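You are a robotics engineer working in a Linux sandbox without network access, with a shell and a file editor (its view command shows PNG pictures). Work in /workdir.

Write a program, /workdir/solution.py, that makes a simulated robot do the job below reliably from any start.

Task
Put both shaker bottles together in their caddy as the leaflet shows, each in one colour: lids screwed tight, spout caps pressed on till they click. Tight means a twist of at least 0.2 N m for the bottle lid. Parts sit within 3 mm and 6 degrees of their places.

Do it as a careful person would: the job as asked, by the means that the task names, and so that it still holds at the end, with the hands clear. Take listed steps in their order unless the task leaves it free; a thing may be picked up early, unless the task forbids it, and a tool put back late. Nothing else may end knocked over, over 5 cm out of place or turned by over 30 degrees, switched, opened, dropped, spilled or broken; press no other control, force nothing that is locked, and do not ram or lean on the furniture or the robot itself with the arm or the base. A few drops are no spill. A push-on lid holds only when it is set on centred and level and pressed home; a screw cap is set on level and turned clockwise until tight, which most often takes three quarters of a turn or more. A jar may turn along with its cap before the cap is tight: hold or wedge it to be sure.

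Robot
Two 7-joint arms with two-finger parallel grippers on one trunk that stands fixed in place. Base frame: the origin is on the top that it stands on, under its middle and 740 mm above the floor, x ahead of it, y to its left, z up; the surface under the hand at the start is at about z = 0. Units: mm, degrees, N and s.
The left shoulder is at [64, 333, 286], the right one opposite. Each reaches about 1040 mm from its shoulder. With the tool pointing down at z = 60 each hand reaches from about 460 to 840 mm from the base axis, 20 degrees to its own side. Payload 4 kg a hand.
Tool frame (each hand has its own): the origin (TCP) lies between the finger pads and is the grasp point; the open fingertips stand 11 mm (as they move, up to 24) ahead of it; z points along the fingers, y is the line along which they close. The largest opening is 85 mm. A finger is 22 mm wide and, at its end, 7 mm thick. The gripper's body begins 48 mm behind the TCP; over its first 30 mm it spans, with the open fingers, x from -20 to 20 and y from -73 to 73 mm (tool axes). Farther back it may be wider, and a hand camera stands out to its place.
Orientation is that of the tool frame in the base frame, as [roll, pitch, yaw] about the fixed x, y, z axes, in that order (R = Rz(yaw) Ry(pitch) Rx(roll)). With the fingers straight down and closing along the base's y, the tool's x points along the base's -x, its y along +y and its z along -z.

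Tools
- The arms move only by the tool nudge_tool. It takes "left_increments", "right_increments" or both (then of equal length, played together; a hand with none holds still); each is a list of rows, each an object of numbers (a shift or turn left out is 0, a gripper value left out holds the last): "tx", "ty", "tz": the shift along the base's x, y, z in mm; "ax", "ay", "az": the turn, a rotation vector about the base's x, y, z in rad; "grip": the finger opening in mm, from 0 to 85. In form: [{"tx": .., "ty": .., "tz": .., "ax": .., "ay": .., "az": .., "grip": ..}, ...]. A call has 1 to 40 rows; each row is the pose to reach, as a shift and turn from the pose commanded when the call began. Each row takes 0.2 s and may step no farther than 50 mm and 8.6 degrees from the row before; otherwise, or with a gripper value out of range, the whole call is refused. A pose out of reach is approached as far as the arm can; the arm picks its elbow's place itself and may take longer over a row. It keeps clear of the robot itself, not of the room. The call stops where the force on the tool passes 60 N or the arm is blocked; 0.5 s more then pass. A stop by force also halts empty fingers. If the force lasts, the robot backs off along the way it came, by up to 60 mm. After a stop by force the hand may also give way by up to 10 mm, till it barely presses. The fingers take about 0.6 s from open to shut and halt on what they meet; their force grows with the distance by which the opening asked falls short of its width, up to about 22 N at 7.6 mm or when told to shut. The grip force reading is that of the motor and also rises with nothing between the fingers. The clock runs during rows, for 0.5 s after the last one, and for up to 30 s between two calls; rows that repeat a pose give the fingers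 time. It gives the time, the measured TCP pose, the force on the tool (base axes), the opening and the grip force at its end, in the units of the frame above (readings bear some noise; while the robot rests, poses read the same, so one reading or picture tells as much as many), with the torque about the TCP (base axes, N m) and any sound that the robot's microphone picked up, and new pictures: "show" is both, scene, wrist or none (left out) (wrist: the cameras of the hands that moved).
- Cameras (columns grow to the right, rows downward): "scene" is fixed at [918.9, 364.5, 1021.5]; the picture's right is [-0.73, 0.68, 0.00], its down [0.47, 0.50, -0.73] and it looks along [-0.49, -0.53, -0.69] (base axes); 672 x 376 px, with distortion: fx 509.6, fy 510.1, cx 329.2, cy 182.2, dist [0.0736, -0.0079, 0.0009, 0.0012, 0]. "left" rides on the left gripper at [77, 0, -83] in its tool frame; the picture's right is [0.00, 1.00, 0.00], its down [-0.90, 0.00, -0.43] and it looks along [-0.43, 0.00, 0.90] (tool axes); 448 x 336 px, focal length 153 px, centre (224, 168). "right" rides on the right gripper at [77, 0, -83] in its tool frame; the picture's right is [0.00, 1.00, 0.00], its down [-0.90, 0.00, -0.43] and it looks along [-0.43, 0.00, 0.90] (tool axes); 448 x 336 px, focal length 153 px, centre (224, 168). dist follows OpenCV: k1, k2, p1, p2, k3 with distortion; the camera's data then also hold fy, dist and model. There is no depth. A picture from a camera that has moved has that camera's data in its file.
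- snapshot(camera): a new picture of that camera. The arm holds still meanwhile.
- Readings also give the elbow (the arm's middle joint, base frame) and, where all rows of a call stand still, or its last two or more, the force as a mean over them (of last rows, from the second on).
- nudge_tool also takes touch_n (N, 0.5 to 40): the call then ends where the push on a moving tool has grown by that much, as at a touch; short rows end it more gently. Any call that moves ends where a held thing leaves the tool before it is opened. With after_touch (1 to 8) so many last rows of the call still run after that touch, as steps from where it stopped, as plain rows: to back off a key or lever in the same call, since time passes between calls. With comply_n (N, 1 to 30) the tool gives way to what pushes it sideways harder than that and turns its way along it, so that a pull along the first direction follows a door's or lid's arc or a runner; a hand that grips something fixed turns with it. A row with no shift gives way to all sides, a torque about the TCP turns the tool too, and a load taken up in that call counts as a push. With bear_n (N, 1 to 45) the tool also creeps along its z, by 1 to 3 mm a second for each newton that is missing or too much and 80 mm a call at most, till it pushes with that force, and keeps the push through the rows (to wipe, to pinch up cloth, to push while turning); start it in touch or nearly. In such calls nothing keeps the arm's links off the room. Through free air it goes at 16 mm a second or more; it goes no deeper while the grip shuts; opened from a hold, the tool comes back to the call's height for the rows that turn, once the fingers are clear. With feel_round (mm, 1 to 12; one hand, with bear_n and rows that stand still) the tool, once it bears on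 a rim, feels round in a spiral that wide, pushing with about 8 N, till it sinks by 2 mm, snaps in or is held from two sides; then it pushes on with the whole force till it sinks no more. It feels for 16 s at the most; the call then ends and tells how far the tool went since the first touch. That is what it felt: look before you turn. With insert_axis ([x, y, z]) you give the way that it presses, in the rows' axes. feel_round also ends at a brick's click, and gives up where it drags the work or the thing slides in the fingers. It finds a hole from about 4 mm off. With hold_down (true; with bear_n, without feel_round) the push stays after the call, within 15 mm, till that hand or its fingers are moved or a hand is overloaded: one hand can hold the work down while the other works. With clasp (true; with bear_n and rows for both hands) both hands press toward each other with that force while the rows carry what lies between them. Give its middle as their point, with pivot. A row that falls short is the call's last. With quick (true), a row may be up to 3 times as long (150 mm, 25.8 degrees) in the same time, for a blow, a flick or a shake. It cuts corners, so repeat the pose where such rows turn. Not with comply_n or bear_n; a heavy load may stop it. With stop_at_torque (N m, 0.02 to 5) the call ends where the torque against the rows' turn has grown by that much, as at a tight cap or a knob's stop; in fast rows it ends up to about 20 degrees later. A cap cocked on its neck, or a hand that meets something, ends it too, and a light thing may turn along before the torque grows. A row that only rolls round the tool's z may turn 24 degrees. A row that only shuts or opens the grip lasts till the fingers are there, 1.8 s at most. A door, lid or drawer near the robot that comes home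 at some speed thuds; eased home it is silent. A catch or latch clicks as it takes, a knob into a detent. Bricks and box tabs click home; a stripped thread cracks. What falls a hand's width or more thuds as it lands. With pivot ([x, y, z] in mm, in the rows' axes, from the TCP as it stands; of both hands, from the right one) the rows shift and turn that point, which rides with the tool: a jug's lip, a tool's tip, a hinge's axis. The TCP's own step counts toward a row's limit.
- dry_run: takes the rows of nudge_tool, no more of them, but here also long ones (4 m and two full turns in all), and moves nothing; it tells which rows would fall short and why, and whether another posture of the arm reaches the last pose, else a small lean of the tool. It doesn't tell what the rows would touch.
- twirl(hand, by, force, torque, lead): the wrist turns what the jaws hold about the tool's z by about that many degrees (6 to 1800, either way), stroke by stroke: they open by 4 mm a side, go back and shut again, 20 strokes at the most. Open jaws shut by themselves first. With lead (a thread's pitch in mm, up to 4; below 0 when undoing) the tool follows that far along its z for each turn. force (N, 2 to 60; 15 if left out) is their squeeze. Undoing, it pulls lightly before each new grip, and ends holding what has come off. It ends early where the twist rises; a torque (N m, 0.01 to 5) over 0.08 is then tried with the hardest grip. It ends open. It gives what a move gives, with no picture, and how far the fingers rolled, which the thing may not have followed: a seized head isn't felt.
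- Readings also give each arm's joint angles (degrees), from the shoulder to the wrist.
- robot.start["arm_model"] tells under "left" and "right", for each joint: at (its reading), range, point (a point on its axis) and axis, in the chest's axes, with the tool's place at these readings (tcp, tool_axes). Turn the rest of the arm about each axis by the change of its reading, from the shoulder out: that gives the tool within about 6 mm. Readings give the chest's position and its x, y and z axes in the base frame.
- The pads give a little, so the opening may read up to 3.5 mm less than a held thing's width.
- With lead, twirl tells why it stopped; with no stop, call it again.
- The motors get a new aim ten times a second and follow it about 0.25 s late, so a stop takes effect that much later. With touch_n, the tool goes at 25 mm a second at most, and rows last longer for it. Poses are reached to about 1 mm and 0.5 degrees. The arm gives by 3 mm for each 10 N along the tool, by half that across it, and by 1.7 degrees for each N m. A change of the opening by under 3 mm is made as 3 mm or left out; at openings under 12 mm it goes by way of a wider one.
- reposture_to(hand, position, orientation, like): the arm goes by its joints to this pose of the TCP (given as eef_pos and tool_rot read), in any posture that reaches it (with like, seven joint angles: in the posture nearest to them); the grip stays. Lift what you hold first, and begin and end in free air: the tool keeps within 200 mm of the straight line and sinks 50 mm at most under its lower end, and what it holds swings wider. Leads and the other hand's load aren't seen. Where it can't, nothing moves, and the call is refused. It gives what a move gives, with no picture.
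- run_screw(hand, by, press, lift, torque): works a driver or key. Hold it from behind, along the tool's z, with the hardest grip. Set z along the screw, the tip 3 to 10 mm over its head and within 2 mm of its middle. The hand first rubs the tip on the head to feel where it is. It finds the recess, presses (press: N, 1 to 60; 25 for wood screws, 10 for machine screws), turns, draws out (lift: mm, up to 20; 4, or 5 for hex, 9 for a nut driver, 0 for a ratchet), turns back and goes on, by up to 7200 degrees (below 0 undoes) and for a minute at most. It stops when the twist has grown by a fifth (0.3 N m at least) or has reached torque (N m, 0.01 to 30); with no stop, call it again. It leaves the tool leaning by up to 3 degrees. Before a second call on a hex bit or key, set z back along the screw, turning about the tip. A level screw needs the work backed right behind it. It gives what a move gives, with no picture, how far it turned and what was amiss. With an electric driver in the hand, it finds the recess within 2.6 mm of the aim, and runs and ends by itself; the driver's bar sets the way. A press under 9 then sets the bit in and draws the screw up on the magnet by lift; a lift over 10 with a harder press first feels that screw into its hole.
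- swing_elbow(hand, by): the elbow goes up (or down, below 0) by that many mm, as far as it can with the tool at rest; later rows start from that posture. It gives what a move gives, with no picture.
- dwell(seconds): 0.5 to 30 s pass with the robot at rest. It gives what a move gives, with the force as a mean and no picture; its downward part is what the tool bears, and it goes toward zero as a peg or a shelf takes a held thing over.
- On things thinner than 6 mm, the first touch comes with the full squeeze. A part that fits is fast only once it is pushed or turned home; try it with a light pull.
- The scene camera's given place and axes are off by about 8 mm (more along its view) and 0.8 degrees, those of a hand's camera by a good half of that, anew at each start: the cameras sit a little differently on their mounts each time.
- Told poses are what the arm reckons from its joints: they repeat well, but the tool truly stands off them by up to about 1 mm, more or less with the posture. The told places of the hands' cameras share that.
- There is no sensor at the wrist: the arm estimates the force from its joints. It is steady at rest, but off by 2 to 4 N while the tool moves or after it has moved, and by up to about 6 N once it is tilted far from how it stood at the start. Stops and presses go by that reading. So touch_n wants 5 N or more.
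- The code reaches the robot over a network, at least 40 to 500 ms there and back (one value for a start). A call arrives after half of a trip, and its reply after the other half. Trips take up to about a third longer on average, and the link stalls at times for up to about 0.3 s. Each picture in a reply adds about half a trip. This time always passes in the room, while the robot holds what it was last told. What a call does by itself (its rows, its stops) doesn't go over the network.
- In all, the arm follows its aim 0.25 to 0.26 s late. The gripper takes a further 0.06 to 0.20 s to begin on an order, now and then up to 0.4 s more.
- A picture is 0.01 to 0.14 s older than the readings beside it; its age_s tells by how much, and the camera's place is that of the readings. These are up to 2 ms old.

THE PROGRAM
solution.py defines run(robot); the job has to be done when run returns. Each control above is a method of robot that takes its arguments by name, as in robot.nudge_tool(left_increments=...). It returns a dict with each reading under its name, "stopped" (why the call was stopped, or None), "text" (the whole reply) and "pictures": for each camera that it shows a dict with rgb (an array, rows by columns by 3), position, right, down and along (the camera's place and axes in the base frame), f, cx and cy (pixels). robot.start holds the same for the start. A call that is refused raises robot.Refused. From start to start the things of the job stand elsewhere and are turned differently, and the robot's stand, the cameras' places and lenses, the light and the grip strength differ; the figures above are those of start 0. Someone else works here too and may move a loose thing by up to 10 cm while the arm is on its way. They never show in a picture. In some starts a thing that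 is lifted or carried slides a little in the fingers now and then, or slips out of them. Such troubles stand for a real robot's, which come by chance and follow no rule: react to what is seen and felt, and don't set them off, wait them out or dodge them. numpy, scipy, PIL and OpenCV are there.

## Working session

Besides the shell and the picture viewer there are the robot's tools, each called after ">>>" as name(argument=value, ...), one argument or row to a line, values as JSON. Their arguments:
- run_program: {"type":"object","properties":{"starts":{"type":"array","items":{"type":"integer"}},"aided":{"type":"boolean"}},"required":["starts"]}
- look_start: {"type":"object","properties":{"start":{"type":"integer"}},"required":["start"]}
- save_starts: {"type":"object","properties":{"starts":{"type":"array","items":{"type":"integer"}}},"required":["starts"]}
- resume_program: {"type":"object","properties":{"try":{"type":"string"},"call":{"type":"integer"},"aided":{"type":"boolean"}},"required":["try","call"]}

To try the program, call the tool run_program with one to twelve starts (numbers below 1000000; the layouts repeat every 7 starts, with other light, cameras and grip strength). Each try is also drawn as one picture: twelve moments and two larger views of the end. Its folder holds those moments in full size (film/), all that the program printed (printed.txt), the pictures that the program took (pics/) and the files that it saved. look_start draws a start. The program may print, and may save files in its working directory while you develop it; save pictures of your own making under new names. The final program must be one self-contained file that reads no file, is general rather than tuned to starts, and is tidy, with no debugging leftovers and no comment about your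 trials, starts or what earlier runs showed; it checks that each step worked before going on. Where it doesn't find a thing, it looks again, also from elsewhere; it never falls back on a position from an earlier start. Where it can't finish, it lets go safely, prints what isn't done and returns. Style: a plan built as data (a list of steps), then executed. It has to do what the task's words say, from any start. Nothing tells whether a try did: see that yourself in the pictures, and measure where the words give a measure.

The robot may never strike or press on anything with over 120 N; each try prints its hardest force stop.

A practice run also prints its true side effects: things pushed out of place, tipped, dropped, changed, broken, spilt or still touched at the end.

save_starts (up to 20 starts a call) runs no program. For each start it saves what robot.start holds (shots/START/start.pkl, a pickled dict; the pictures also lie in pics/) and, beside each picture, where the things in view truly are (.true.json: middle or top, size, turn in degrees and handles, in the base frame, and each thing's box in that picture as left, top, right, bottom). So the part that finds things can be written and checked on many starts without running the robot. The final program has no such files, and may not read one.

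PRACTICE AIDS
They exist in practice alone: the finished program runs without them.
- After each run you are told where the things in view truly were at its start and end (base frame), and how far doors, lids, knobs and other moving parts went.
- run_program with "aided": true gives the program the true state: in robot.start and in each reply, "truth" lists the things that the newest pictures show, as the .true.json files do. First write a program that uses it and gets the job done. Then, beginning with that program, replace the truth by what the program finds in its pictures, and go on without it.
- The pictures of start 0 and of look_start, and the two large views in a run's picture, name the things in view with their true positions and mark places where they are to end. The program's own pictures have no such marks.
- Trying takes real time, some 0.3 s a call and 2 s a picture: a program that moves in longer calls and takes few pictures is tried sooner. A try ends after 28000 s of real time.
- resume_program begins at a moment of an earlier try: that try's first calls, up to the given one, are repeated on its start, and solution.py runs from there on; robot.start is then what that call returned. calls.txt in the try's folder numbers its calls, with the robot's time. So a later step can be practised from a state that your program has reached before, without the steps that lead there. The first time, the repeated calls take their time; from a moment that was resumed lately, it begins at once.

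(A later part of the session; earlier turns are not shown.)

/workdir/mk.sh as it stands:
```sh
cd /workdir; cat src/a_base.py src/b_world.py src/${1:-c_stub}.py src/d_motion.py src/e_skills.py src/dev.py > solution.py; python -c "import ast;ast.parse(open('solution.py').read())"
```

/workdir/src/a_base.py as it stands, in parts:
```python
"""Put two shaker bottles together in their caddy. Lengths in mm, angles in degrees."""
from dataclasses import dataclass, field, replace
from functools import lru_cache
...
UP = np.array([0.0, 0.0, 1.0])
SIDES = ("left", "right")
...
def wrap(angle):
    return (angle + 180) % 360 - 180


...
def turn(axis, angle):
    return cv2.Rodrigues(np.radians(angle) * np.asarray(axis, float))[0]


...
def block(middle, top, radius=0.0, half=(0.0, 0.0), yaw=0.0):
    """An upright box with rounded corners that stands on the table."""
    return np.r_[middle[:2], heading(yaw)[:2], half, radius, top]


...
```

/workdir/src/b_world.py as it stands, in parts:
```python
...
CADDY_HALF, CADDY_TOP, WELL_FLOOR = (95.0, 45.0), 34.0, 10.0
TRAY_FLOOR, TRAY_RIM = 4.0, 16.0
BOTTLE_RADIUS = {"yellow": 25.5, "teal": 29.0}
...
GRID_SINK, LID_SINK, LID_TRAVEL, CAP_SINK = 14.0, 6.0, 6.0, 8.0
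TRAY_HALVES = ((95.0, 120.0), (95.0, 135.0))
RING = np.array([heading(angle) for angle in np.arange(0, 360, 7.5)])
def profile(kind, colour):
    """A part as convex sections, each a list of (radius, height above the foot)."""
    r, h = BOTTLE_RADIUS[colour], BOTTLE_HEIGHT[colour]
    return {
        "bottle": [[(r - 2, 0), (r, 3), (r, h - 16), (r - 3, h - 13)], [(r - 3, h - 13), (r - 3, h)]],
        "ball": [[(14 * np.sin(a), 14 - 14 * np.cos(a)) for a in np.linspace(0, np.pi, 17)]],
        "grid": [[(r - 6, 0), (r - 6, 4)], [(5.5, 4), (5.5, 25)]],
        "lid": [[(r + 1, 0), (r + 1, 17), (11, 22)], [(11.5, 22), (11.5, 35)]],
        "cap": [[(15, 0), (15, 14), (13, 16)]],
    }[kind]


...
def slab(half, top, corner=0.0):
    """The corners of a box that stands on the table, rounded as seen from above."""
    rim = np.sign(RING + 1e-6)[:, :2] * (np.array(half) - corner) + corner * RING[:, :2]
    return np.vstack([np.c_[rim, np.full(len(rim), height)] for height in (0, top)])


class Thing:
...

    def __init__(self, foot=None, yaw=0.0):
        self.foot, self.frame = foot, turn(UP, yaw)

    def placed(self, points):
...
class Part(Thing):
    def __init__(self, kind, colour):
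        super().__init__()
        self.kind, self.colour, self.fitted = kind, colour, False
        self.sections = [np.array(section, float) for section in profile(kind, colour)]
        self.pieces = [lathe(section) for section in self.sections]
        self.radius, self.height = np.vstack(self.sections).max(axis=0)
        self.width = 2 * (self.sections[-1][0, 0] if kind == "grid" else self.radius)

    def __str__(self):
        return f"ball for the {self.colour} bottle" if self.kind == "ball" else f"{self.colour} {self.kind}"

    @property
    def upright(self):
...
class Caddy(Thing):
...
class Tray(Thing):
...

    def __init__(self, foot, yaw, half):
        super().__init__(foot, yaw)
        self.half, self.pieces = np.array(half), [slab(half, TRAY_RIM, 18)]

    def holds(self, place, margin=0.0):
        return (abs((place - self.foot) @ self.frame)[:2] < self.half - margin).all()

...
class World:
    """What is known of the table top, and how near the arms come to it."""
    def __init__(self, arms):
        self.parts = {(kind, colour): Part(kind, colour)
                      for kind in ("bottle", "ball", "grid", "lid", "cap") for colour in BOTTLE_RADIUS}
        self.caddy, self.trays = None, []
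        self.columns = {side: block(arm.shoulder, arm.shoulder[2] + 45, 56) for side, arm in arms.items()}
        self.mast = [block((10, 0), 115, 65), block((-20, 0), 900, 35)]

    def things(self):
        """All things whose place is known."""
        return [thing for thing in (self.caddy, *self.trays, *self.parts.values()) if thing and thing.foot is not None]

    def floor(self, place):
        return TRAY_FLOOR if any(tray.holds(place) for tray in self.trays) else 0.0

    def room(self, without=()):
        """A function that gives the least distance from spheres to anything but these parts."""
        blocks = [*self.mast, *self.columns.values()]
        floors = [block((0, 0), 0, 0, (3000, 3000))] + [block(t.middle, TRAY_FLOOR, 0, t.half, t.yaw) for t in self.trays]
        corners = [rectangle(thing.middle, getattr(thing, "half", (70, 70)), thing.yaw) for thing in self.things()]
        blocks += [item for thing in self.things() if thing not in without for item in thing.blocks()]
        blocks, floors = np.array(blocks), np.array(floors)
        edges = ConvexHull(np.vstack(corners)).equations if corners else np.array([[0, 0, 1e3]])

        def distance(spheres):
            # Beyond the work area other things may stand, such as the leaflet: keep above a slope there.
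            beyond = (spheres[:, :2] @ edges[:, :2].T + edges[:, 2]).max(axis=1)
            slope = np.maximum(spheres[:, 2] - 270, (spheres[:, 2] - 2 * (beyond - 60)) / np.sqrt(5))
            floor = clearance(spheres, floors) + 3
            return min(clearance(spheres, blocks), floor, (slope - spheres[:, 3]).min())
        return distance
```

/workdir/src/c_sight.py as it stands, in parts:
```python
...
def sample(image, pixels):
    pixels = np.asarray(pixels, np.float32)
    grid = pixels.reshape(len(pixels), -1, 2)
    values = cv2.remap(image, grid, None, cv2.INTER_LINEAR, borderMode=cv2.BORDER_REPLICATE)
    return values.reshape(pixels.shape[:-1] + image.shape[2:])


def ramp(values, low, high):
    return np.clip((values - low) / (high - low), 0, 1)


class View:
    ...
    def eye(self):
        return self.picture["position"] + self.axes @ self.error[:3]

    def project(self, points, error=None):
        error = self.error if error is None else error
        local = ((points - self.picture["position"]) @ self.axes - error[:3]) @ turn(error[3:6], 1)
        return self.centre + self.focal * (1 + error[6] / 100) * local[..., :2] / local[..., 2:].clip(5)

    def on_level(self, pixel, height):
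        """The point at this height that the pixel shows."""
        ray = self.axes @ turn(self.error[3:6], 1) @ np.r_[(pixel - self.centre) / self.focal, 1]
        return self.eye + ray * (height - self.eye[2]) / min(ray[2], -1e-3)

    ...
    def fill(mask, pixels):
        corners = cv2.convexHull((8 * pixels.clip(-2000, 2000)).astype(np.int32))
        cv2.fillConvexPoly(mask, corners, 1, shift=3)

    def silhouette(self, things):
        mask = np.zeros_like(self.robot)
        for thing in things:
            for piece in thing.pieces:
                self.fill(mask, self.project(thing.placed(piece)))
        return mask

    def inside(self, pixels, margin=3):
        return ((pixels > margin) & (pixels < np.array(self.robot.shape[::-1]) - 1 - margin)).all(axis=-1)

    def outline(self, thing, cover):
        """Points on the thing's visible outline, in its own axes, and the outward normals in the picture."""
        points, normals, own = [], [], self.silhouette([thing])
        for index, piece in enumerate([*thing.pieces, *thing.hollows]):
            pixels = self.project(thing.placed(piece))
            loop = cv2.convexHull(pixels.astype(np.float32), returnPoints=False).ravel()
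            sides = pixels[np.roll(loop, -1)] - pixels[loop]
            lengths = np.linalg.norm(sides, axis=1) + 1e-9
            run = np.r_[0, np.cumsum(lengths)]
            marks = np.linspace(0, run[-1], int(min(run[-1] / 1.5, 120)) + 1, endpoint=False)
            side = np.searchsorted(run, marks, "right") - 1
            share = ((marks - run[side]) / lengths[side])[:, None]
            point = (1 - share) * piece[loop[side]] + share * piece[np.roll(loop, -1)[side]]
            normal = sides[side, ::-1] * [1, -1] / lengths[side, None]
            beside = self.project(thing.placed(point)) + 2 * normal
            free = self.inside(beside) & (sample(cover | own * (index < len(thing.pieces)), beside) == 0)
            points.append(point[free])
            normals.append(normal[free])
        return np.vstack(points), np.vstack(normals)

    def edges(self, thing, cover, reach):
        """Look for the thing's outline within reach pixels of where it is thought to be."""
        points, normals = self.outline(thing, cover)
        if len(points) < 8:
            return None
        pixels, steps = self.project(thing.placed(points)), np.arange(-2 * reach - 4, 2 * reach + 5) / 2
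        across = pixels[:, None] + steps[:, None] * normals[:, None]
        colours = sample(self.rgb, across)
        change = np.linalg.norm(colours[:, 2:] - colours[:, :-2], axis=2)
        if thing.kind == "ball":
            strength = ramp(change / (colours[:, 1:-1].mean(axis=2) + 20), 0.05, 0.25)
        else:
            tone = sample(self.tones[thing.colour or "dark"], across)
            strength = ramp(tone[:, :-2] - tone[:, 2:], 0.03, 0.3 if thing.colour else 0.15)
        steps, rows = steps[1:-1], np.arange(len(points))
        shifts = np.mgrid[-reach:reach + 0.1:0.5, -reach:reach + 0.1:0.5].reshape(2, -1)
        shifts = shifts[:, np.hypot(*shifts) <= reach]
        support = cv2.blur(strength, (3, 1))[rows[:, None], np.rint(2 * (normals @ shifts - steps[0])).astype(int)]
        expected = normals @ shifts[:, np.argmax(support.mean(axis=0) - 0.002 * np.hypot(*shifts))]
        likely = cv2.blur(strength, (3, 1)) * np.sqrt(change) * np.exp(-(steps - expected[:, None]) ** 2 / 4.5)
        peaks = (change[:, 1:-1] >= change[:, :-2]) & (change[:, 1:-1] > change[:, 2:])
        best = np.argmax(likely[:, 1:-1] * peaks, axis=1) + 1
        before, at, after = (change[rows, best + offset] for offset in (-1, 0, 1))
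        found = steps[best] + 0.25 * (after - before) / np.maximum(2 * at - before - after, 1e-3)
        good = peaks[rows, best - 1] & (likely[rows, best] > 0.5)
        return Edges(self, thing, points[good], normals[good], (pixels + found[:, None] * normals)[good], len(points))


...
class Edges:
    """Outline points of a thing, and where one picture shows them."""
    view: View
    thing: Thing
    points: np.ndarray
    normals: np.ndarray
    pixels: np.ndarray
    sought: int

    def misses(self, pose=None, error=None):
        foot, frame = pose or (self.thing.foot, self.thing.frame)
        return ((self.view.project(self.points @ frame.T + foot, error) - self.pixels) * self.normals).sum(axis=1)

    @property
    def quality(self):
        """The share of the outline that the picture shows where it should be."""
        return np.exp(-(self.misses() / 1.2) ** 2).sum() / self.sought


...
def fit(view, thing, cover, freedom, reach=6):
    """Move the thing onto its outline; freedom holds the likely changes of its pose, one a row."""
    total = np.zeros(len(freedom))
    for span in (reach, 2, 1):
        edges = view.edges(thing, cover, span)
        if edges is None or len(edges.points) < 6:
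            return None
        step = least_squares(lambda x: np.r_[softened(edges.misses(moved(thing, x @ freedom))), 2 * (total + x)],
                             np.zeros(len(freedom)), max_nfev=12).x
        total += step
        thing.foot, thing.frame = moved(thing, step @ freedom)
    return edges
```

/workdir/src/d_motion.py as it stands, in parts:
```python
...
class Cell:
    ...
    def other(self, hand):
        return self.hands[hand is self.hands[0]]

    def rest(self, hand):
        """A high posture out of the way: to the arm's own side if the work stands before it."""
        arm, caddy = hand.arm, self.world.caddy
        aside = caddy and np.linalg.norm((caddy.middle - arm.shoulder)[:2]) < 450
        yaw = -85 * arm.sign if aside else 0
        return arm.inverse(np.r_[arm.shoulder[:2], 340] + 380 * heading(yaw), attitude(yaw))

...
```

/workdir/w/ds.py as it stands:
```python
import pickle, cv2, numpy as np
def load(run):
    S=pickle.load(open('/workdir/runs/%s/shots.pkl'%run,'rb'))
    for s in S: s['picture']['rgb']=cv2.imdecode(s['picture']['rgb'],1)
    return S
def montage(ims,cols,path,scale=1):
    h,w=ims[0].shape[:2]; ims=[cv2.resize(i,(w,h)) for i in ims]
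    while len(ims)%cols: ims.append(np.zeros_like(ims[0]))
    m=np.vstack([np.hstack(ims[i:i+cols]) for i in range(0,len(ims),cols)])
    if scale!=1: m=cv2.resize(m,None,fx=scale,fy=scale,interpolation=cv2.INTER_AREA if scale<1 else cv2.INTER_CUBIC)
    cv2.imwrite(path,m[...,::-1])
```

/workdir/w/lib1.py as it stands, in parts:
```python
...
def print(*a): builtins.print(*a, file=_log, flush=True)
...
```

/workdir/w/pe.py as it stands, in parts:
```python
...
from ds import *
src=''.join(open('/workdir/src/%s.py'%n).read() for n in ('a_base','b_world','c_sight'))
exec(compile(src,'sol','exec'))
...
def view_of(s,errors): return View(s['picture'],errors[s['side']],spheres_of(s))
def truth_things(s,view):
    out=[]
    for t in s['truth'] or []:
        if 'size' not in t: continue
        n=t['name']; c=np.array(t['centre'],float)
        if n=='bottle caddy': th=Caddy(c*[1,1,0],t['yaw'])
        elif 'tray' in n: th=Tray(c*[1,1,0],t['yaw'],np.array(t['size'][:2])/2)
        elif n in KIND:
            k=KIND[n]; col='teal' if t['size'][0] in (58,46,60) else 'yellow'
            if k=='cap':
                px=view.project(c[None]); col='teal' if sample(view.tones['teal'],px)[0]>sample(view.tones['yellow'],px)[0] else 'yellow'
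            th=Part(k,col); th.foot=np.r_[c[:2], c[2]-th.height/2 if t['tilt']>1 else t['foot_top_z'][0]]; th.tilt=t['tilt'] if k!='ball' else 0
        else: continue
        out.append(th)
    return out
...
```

View /workdir/w/a.png

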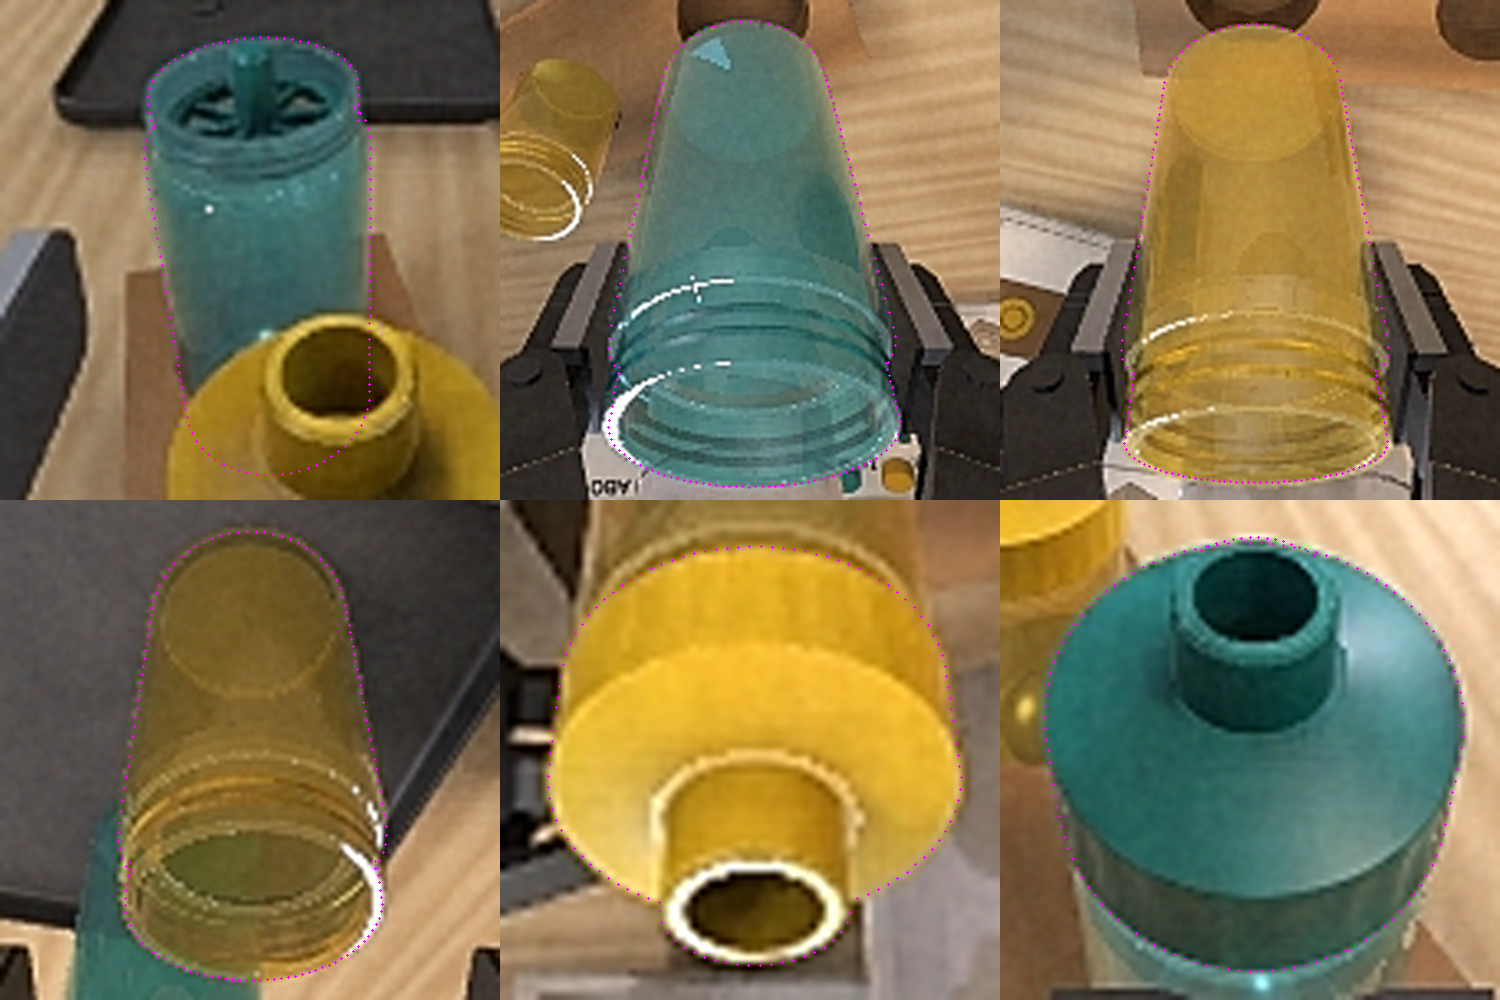

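```bash
cd /workdir; python - <<'E'
p='src/b_world.py'; s=open(p).read()
s=s.replace('[[(r - 2, 0), (r, 3), (r, h - 16), (r - 3, h - 13)], [(r - 3, h - 13), (r - 3, h)]]','[[(r - 2, 0), (r - 0.3, 3), (r - 0.3, h - 15), (r - 3, h - 13)], [(r - 3, h - 13), (r - 2.7, h)]]')
s=s.replace('[[(r - 6, 0), (r - 6, 4)], [(5.5, 4), (5.5, 25)]]','[[(r - 6, 0), (r - 6, 4.7)], [(5.5, 4), (5.5, 25)]]')
s=s.replace('for height in (0, top)])','for height in (4, top)])')
s=s.replace('TRAY_FLOOR, TRAY_RIM = 4.0, 16.0','TRAY_FLOOR, TRAY_RIM = 4.0, 15.0')
open(p,'w').write(s)
E
cat > src/c_eyes.py <<'E'


# ---------------------------------------------------------------- finding things

MAP = np.moveaxis(np.mgrid[-350:750:3.0, -1100:1100:3.0, 0:1][..., 0], 0, -1)


def peaks(scores, apart, count):
    """The indices of the highest local peaks."""
    found = np.argwhere((scores >= cv2.dilate(scores, np.ones((apart, apart)))) & (scores > 0))
    return found[np.argsort(-scores[tuple(found.T)])[:count]]


def posed(thing, middle, frame):
    """A copy of the thing, posed with its middle here."""
    guess = copy(thing)
    guess.frame, guess.foot = frame, middle - thing.height / 2 * frame[:, 2]
    return guess


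def holder_guesses(view, thing):
    """Where the rims of a tray or of the caddy match the edges on a map of the table."""
    pixels = view.project(MAP + thing.height * UP)
    seen = view.inside(pixels) & (sample(view.robot, pixels) == 0)
    slopes = np.gradient(cv2.GaussianBlur(sample(view.tones["dark"], pixels), (0, 0), 1.5))
    slopes = [slope * seen / (np.hypot(*slopes) + 0.03) for slope in slopes]
    yaws, scores = range(0, 360 if thing.hollows else 180, 5), []
    for yaw in yaws:
        shape = np.zeros((121, 121), np.float32)
        for index, piece in enumerate([*thing.pieces, *thing.hollows]):
            layer = np.zeros(shape.shape, np.uint8)
            view.fill(layer, (piece @ turn(UP, yaw).T)[:, 1::-1] / 3 + 60)
            shape += layer * (2.0 if index else 1.0)
        rims = np.gradient(cv2.GaussianBlur(shape, (0, 0), 1))
        scores.append(sum(cv2.filter2D(slope, -1, rim) for slope, rim in zip(slopes, rims)))
    for spot in map(tuple, peaks(np.max(scores, axis=0), 15, 3)):
        yaw = yaws[np.argmax([score[spot] for score in scores])]
        for flip in (0, 180) if thing.hollows else (0,):
            yield posed(thing, MAP[spot] + thing.height / 2 * UP, turn(UP, yaw + flip))


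def ball_guesses(view, ball, world, cover):
    """Small bright spots without colour."""
    white = view.rgb.min(axis=2)
    glints = np.max([cv2.GaussianBlur(white, (0, 0), size) - cv2.GaussianBlur(white, (0, 0), 3 * size)
                     for size in (1.5, 3)], axis=0) * (cover == 0)
    for row, column in peaks(glints, 9, 25):
        pixel = np.array([column, row])
        middle = view.on_level(pixel, world.floor(view.on_level(pixel, ball.radius)) + ball.radius)
        if np.linalg.norm(middle - view.eye) < 600:
            yield posed(ball, middle, np.eye(3))


def part_guesses(view, part, world, cover):
    """Poses in which the part fills a patch of its colour."""
    patches = cv2.morphologyEx(np.uint8(view.tones[part.colour] > 0.5), cv2.MORPH_CLOSE, np.ones((3, 3))) > cover
    for contour in cv2.findContours(np.uint8(patches), cv2.RETR_EXTERNAL, cv2.CHAIN_APPROX_SIMPLE)[0]:
        if cv2.contourArea(contour) < 25:
            continue
        patch = cv2.drawContours(np.zeros_like(cover), [contour], 0, 1, -1) > cover
        centre = np.argwhere(patch).mean(axis=0)[::-1]
        level, aim = world.floor(view.on_level(centre, part.height / 2)) + part.height / 2, centre
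        for _ in range(3):
            guess = posed(part, view.on_level(aim, level), np.eye(3))
            shown = view.silhouette([guess]) > cover
            if shown.any():
                aim = aim + centre - np.argwhere(shown).mean(axis=0)[::-1]
        if (shown & patch).sum() > 0.55 * (shown | patch).sum():
            yield guess


def freedom(thing, shift, lift=0.0):
    """How a thing that stands on something may have moved, by about so many millimetres."""
    rows = np.diag([shift, shift, lift, 0, 0, 0 if isinstance(thing, Part) and thing.upright else shift / 2])
    return rows[rows.any(axis=1)]


class Eyes:
    """Finds the things with the hands' cameras and keeps the world up to date."""

    def __init__(self, cell):
        self.cell, self.world = cell, cell.world
        self.errors = {side: np.zeros(7) for side in SIDES}

    def cover(self, view, thing):
        """The pixels in which the thing's outline can't be made out."""
        def hides(part):
            nearer = np.linalg.norm(part.middle - view.eye) < np.linalg.norm(thing.middle - view.eye)
            return part.kind != "ball" and (nearer or not isinstance(thing, Part) or part.colour == thing.colour)
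        others = [part for part in self.world.things() if isinstance(part, Part) and part.name != thing.name]
        return view.robot | view.silhouette(filter(hides, others))

    def match(self, view, thing, shift, lift=0.0):
        """Fit the thing to the picture; returns how well it shows there, and how much of it can."""
        cover = self.cover(view, thing)
        share = len(view.outline(thing, cover)[0]) / view.span(thing)
        scale = view.focal / np.linalg.norm(thing.middle - view.eye)
        edges = fit(view, thing, cover, freedom(thing, shift, lift), int(np.clip(1.5 * shift * scale, 2, 12)))
        if edges is None:
            return 0.0, share
        shown = view.silhouette([thing]) > cover
        if isinstance(thing, Part) and shown.any():
            vivid = np.maximum(view.tones["yellow"], view.tones["teal"])
            tone = 1 - vivid if thing.kind == "ball" else view.tones[thing.colour]
            return edges.quality * ramp(tone[shown].mean(), 0.3, 0.7), share
        return edges.quality, share

    def find(self, things, views):
        """Place those of the things that the pictures agree on; returns the others."""
        rated = []
        for thing, view in product(things, views):
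            if not isinstance(thing, Part):
                guesses = holder_guesses(view, thing)
            else:
                cover = view.robot | view.silhouette(part for part in self.world.parts.values()
                                                     if part.foot is not None and part not in things)
                guesses = (ball_guesses if thing.kind == "ball" else part_guesses)(view, thing, self.world, cover)
            for guess in guesses:
                quality, share = self.match(view, guess, 8)
                if quality > 0.35 and share > 0.5:
                    others = [self.match(other, copy(guess), 8) for other in views if other is not view]
                    qualities, shares = np.array([(quality, share), *others]).T
                    rated.append((qualities @ shares ** 2 / ((shares ** 2).sum() + 0.2), thing, guess))
        missing = list(things)
        self.rated = sorted(rated, key=lambda item: -item[0])
        for score, thing, guess in sorted(rated, key=lambda item: -item[0]):
            rivals = [other for other in self.world.things()
                      if other not in missing and isinstance(other, Part) == isinstance(thing, Part)]
            least = 25 if isinstance(thing, Part) else 110
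            if thing in missing and score > 0.3 and all(np.linalg.norm(other.middle - guess.middle) > least for other in rivals):
                thing.foot, thing.frame = guess.foot, guess.frame
                missing.remove(thing)
        return missing
E
python - <<'E'
p='/workdir/src/c_sight.py'; s=open(p).read()
s=s.replace('''    def outline(self, thing, cover):''','''    def span(self, thing):
        """How many points the outline would have if all of it showed."""
        return 1

    def outline(self, thing, cover):''')
open(p,'w').write(s)
E
grep -n "outline" src/*.py w/p*.py
```

```text
src/c_eyes.py:86:        """The pixels in which the thing's outline can't be made out."""
src/c_eyes.py:96:        share = len(view.outline(thing, cover)[0]) / view.span(thing)
src/c_sight.py:3:# ---------------------------------------------------------------- fitting outlines to pictures
src/c_sight.py:67:        """How many points the outline would have if all of it showed."""
src/c_sight.py:70:    def outline(self, thing, cover):
src/c_sight.py:71:        """Points on the thing's visible outline, in its own axes, and the outward normals in the picture."""
src/c_sight.py:91:        """Look for the thing's outline within reach pixels of where it is thought to be."""
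src/c_sight.py:92:        points, normals = self.outline(thing, cover)
src/c_sight.py:134:        """The share of the outline that the picture shows where it should be."""
src/c_sight.py:150:    """Move the thing onto its outline; freedom holds the likely changes of its pose, one a row."""
w/p3.py:9:    for p in v.project(th.placed(v.outline(th,v.robot*0)[0])): cv2.circle(im,tuple(((p-[x0,y0]+.5)*z-.5).round().astype(int).tolist()),1,(255,0,255),-1)
w/pe.py:38:        for p in view.project(e.thing.placed(view.outline(e.thing,view.robot*0)[0])): cv2.circle(im,tuple(((p-[x0,y0]+.5)*z-.5).round().astype(int).tolist()),0,(255,0,255),-1)
```

```bash
cd /workdir; python - <<'E'
p='src/c_sight.py'; s=open(p).read()
s=s.replace('''    def span(self, thing):
        """How many points the outline would have if all of it showed."""
        return 1

''','')
s=s.replace('''        """Points on the thing's visible outline, in its own axes, and the outward normals in the picture."""
        points, normals, own = [], [], self.silhouette([thing])
''','''        """Points of the visible outline in the thing's axes, their normals in the picture, and their share of all."""
        points, normals, total, own = [], [], 0, self.silhouette([thing])
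''')
s=s.replace('''            free = self.inside(beside) & (sample(cover | own * (index < len(thing.pieces)), beside) == 0)
            points.append(point[free])
            normals.append(normal[free])
        return np.vstack(points), np.vstack(normals)
''','''            inner = self.inside(beside) & (sample(own, beside) > 0) & (index < len(thing.pieces))
            free = self.inside(beside) & (sample(cover, beside) == 0) & ~inner
            points.append(point[free])
            normals.append(normal[free])
            total += (~inner).sum()
        return np.vstack(points), np.vstack(normals), sum(map(len, points)) / max(total, 1)
''')
s=s.replace('''        points, normals = self.outline(thing, cover)
        if len(points) < 8:
            return None
''','''        points, normals, share = self.outline(thing, cover)
        if len(points) < 8:
            return Edges(self, thing, points[:0], normals[:0], normals[:0], 1, 0.0)
''')
s=s.replace('''(pixels + found[:, None] * normals)[good], len(points))''','''(pixels + found[:, None] * normals)[good],
                     len(points), share)''')
s=s.replace('''    sought: int
''','''    sought: int
    share: float
''')
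s=s.replace('''        if edges is None or len(edges.points) < 6:
            return None
''','''        if len(edges.points) < 6:
            break
''')
open(p,'w').write(s)

p='src/c_eyes.py'; s=open(p).read()
s=s.replace('''        share = len(view.outline(thing, cover)[0]) / view.span(thing)
''','')
s=s.replace('''        if edges is None:
            return 0.0, share
''','').replace('0.3, 0.7), share','0.3, 0.7), edges.share').replace('return edges.quality, share','return edges.quality, edges.share')
open(p,'w').write(s)

p='src/a_base.py'; s=open(p).read()
s=s.replace('from dataclasses import dataclass, field, replace','from copy import copy\nfrom dataclasses import dataclass, replace')
open(p,'w').write(s)

p='src/b_world.py'; s=open(p).read()
s=s.replace('TRAY_HALVES = ((95.0, 120.0), (95.0, 135.0))','TRAY_HALVES = {"bottle tray": (95.0, 120.0), "lid tray": (95.0, 135.0)}')
s=s.replace('''    def __init__(self, foot=None, yaw=0.0):
        self.foot, self.frame = foot, turn(UP, yaw)
''','''    def __init__(self, name):
        self.name, self.foot, self.frame = name, None, np.eye(3)

    def __str__(self):
        return self.name
''')
s=s.replace('''        super().__init__()
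        self.kind''','''        super().__init__(f"ball for the {colour} bottle" if kind == "ball" else f"{colour} {kind}")
        self.kind''')
s=s.replace('''    def __str__(self):
        return f"ball for the {self.colour} bottle" if self.kind == "ball" else f"{self.colour} {self.kind}"

''','')
s=s.replace('''    def __init__(self, foot, yaw, half):
        super().__init__(foot, yaw)
''','''    def __init__(self, name, half):
        super().__init__(name)
''')
s=s.replace('''        return (abs((place''','''        return self.foot is not None and (abs((place''')
s=s.replace('self.caddy, self.trays = None, []','self.caddy, self.trays = Caddy("caddy"), [Tray(*item) for item in TRAY_HALVES.items()]')
s=s.replace('if thing and thing.foot is not None]','if thing.foot is not None]')
s=s.replace('''+ [block(t.middle, TRAY_FLOOR, 0, t.half, t.yaw) for t in self.trays]''','''
        floors += [block(tray.foot, TRAY_FLOOR, 0, tray.half, tray.yaw) for tray in self.trays if tray.foot is not None]''').replace('(3000, 3000))] \n','(3000, 3000))]\n')
open(p,'w').write(s)
p='src/d_motion.py'; s=open(p).read()
s=s.replace('aside = caddy and np','aside = caddy.foot is not None and np')
open(p,'w').write(s)

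p='w/pe.py'; s=open(p).read()
s=s.replace("('a_base','b_world','c_sight')","('a_base','b_world','c_sight','c_eyes')")
s=s.replace("th=Caddy(c*[1,1,0],t['yaw'])","th=Caddy('caddy'); th.foot=c*[1,1,0]; th.frame=turn(UP,t['yaw'])")
s=s.replace("th=Tray(c*[1,1,0],t['yaw'],np.array(t['size'][:2])/2)","th=Tray('lid tray' if 'lid' in n else 'bottle tray',np.array(t['size'][:2])/2); th.foot=c*[1,1,0]; th.frame=turn(UP,t['yaw'])")
s+='''
class FakeCell:
    def __init__(s): s.world=World(ARMS)
def compare(world,T,what=None):
    out=[]
    for th in what or [world.caddy,*world.trays,*world.parts.values()]:
        if th.foot is None: out.append('%s MISSING'%th.name); continue
        c=[t for t in T if t.kind==th.kind and (t.name==th.name or th.kind=='ball')]
        if not c: continue
        t=min(c,key=lambda t:np.linalg.norm(t.foot-th.foot)); d=th.foot-t.foot
        out.append('%s%s %.1f,%.1f'%(th.kind[:3],(th.colour or ' ')[0],*d[:2])+(' y%.1f'%(wrap(th.yaw-t.yaw) if th.kind=='caddy' else wrap(2*(th.yaw-t.yaw))/2) if not th.colour else ''))
    return ' | '.join(out)
'''
open('w/pe.py','w').write(s)
E
cd w; cat > q1.py <<'E'
from pe import *
for run in sys.argv[1:]:
    S=load(run); e=Eyes(FakeCell()); w=e.world; SV=[s for s in S if s['tag']=='survey']; V=[view_of(s,e.errors) for s in SV]
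    T=sum([truth_things(s,v) for s,v in zip(SV,V)],[])
    for group in ([*w.trays],[w.caddy],[p for p in w.parts.values() if p.kind!='ball'],[p for p in w.parts.values() if p.kind=='ball']):
        t=time.time(); e.find(group,V); print(run,'%.1fs'%(time.time()-t),compare(w,T,group))
        ok=lambda g: any(np.linalg.norm(t.foot-g.foot)<20 and (t.name==g.name or t.kind==g.kind=='ball') and (g.kind!='caddy' or abs(wrap(t.yaw-g.yaw))<20) for t in T)
        print('     good',[(th.kind[:3],round(max([s for s,t_,g in e.rated if t_ is th and ok(g)],default=0),2)) for th in group],' bad',[(g.name,round(s,2),g.foot.round().tolist()) for s,t_,g in e.rated if not ok(g)][:3])
E
python q1.py 022_start21 022_start22 022_start23 019_start25 2>&1 | sed 's/np.float64//g'
```

```text
022_start21 5.5s tra  -0.9,-6.2 y-0.4 | tra  7.6,-1.5 y0.1
     good [('tra', (0.79)), ('tra', (0.8))]  bad [('bottle tray', (0.65), [266.0, -14.0, 0.0]), ('bottle tray', (0.63), [227.0, -13.0, 0.0]), ('bottle tray', (0.63), [223.0, -7.0, 0.0])]
022_start21 5.4s cad  0.7,-3.2 y-0.6
     good [('cad', (0.6))]  bad [('caddy', (0.47), [206.0, -311.0, 0.0]), ('caddy', (0.47), [209.0, -308.0, 0.0])]
022_start21 1.1s boty 1.5,-6.1 | bott -3.6,-8.4 | griy 5.0,1.4 | grit 3.4,1.7 | lidy 2.7,1.9 | lidt 3.8,3.8 | capy 4.9,0.1 | capt -454.4,-264.6
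     good [('bot', (0.62)), ('bot', (0.62)), ('gri', (0.75)), ('gri', (0.67)), ('lid', (0.52)), ('lid', (0.46)), ('cap', (0.77)), ('cap', (0.29))]  bad [('yellow cap', (0.45), [251.0, 31.0, 4.0]), ('yellow cap', (0.42), [248.0, 43.0, 4.0]), ('yellow lid', (0.42), [174.0, -689.0, 4.0])]
022_start21 1.0s baly 1.3,-0.8 | balt 1.2,-4.0
     good [('bal', (0.5)), ('bal', (0.5))]  bad [('ball for the yellow bottle', (0.36), [-88.0, 21.0, 0.0]), ('ball for the teal bottle', (0.36), [-88.0, 21.0, 0.0]), ('ball for the yellow bottle', (0.36), [-164.0, 18.0, -0.0])]
022_start22 5.3s tra  -2.1,-2.2 y-0.5 | tra  2.7,-0.4 y-0.3
     good [('tra', (0.77)), ('tra', (0.82))]  bad [('bottle tray', (0.68), [226.0, -7.0, 0.0]), ('bottle tray', (0.65), [195.0, -7.0, 0.0]), ('lid tray', (0.65), [213.0, -638.0, 0.0])]
022_start22 5.2s cad  -0.9,2.5 y-0.4
     good [('cad', (0.72))]  bad [('caddy', (0.56), [205.0, -328.0, 0.0]), ('caddy', (0.55), [206.0, -320.0, 0.0]), ('caddy', (0.55), [209.0, -324.0, 0.0])]
022_start22 1.0s boty 0.5,-3.2 | bott -3.5,-1.9 | griy 1.9,1.5 | grit 1.7,0.4 | lidy 2.7,-2.6 | lidt 4.5,-4.1 | capy 2.1,-0.8 | capt 1.2,-0.3
     good [('bot', (0.6)), ('bot', (0.67)), ('gri', (0.74)), ('gri', (0.88)), ('lid', (0.74)), ('lid', (0.64)), ('cap', (0.71)), ('cap', (0.65))]  bad [('yellow cap', (0.64), [222.0, 41.0, 4.0]), ('yellow cap', (0.59), [223.0, 37.0, 4.0]), ('teal cap', (0.44), [229.0, -50.0, 4.0])]
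022_start22 0.5s baly -3.5,-3.4 | balt -396.2,38.1
     good [('bal', (0.58)), ('bal', (0.58))]  bad [('ball for the yellow bottle', (0.53), [-106.0, -557.0, 0.0]), ('ball for the teal bottle', (0.53), [-106.0, -557.0, 0.0]), ('ball for the yellow bottle', (0.44), [-137.0, -549.0, 0.0])]
022_start23 5.3s tra  0.0,-1.6 y0.3 | tra  -0.1,-3.0 y-0.4
     good [('tra', (0.75)), ('tra', (0.76))]  bad [('bottle tray', (0.64), [184.0, -706.0, 0.0]), ('bottle tray', (0.64), [180.0, -711.0, 0.0]), ('lid tray', (0.61), [164.0, -75.0, 0.0])]
022_start23 5.3s cad  2.2,4.2 y0.4
     good [('cad', (0.62))]  bad [('caddy', (0.47), [208.0, -383.0, 0.0]), ('caddy', (0.47), [209.0, -378.0, 0.0]), ('caddy', (0.47), [207.0, -374.0, 0.0])]
022_start23 1.2s boty 0.5,0.7 | bott 1.1,-1.5 | griy 3.2,-1.0 | grit 2.2,-2.2 | lidy 3.5,-0.8 | lidt 3.5,-1.4 | capy 3.9,6.6 | capt 4.9,7.8
     good [('bot', (0.66)), ('bot', (0.64)), ('gri', (0.79)), ('gri', (0.8)), ('lid', (0.78)), ('lid', (0.69)), ('cap', (0.55)), ('cap', (0.6))]  bad [('yellow cap', (0.58), [149.0, -749.0, 4.0]), ('yellow cap', (0.57), [157.0, -747.0, 4.0]), ('teal cap', (0.42), [159.0, -649.0, 4.0])]
022_start23 1.0s baly -4.7,-0.2 | balt 1.8,4.5
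     good [('bal', (0.54)), ('bal', (0.54))]  bad [('ball for the yellow bottle', (0.46), [451.0, -543.0, 0.0]), ('ball for the teal bottle', (0.46), [451.0, -543.0, 0.0]), ('ball for the yellow bottle', (0.41), [379.0, -171.0, 0.0])]
019_start25 5.3s tra  5.1,0.4 y-0.5 | tra  -2.4,3.3 y-0.2
     good [('tra', (0.72)), ('tra', (0.71))]  bad [('bottle tray', (0.63), [233.0, -14.0, 0.0]), ('bottle tray', (0.63), [234.0, -4.0, 0.0]), ('bottle tray', (0.59), [199.0, -12.0, 0.0])]
019_start25 5.3s cad  4.0,8.1 y-0.1
     good [('cad', (0.7))]  bad [('caddy', (0.55), [192.0, -346.0, 0.0]), ('caddy', (0.55), [190.0, -355.0, 0.0]), ('caddy', (0.55), [200.0, -346.0, 0.0])]
019_start25 1.2s boty 1.5,0.7 | bott -6.6,-13.6 | griy -4.7,14.3 | grit -4.6,11.9 | lidy 2.3,17.7 | lidt -6.5,15.0 | capy -2.3,10.8 | capt -613.2,-466.6
     good [('bot', (0.69)), ('bot', (0.73)), ('gri', (0.84)), ('gri', (0.75)), ('lid', (0.61)), ('lid', (0.64)), ('cap', (0.77)), ('cap', (0.62))]  bad [('teal cap', (0.81), [-306.0, -442.0, 0.0]), ('yellow cap', (0.57), [231.0, 36.0, 4.0]), ('yellow cap', (0.56), [230.0, 40.0, 4.0])]
019_start25 0.5s baly 6.0,0.9 | balt 4.2,1.8
     good [('bal', (0.56)), ('bal', (0.56))]  bad [('ball for the yellow bottle', (0.45), [-80.0, -453.0, 0.0]), ('ball for the teal bottle', (0.45), [-80.0, -453.0, 0.0]), ('ball for the yellow bottle', (0.2), [-79.0, -107.0, 0.0])]
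```

```bash
cd /workdir/w; cat > v3.py <<'E'
from ds import *
ims=[]
for r in ('022_start21','022_start23'):
    S=load(r)
    for i,s in enumerate(S):
        if s['side']!='scene' and s['hands'][s['side']]['load'] and s['hands'][s['side']]['load'][0]!='bottle':
            im=s['picture']['rgb'][40:300,94:354].copy(); cv2.putText(im,str(i),(2,14),0,.5,(255,0,0),2); ims.append(im)
montage(ims,4,'a.png',1.4)
E
python v3.py
```

```text
(no output)
```

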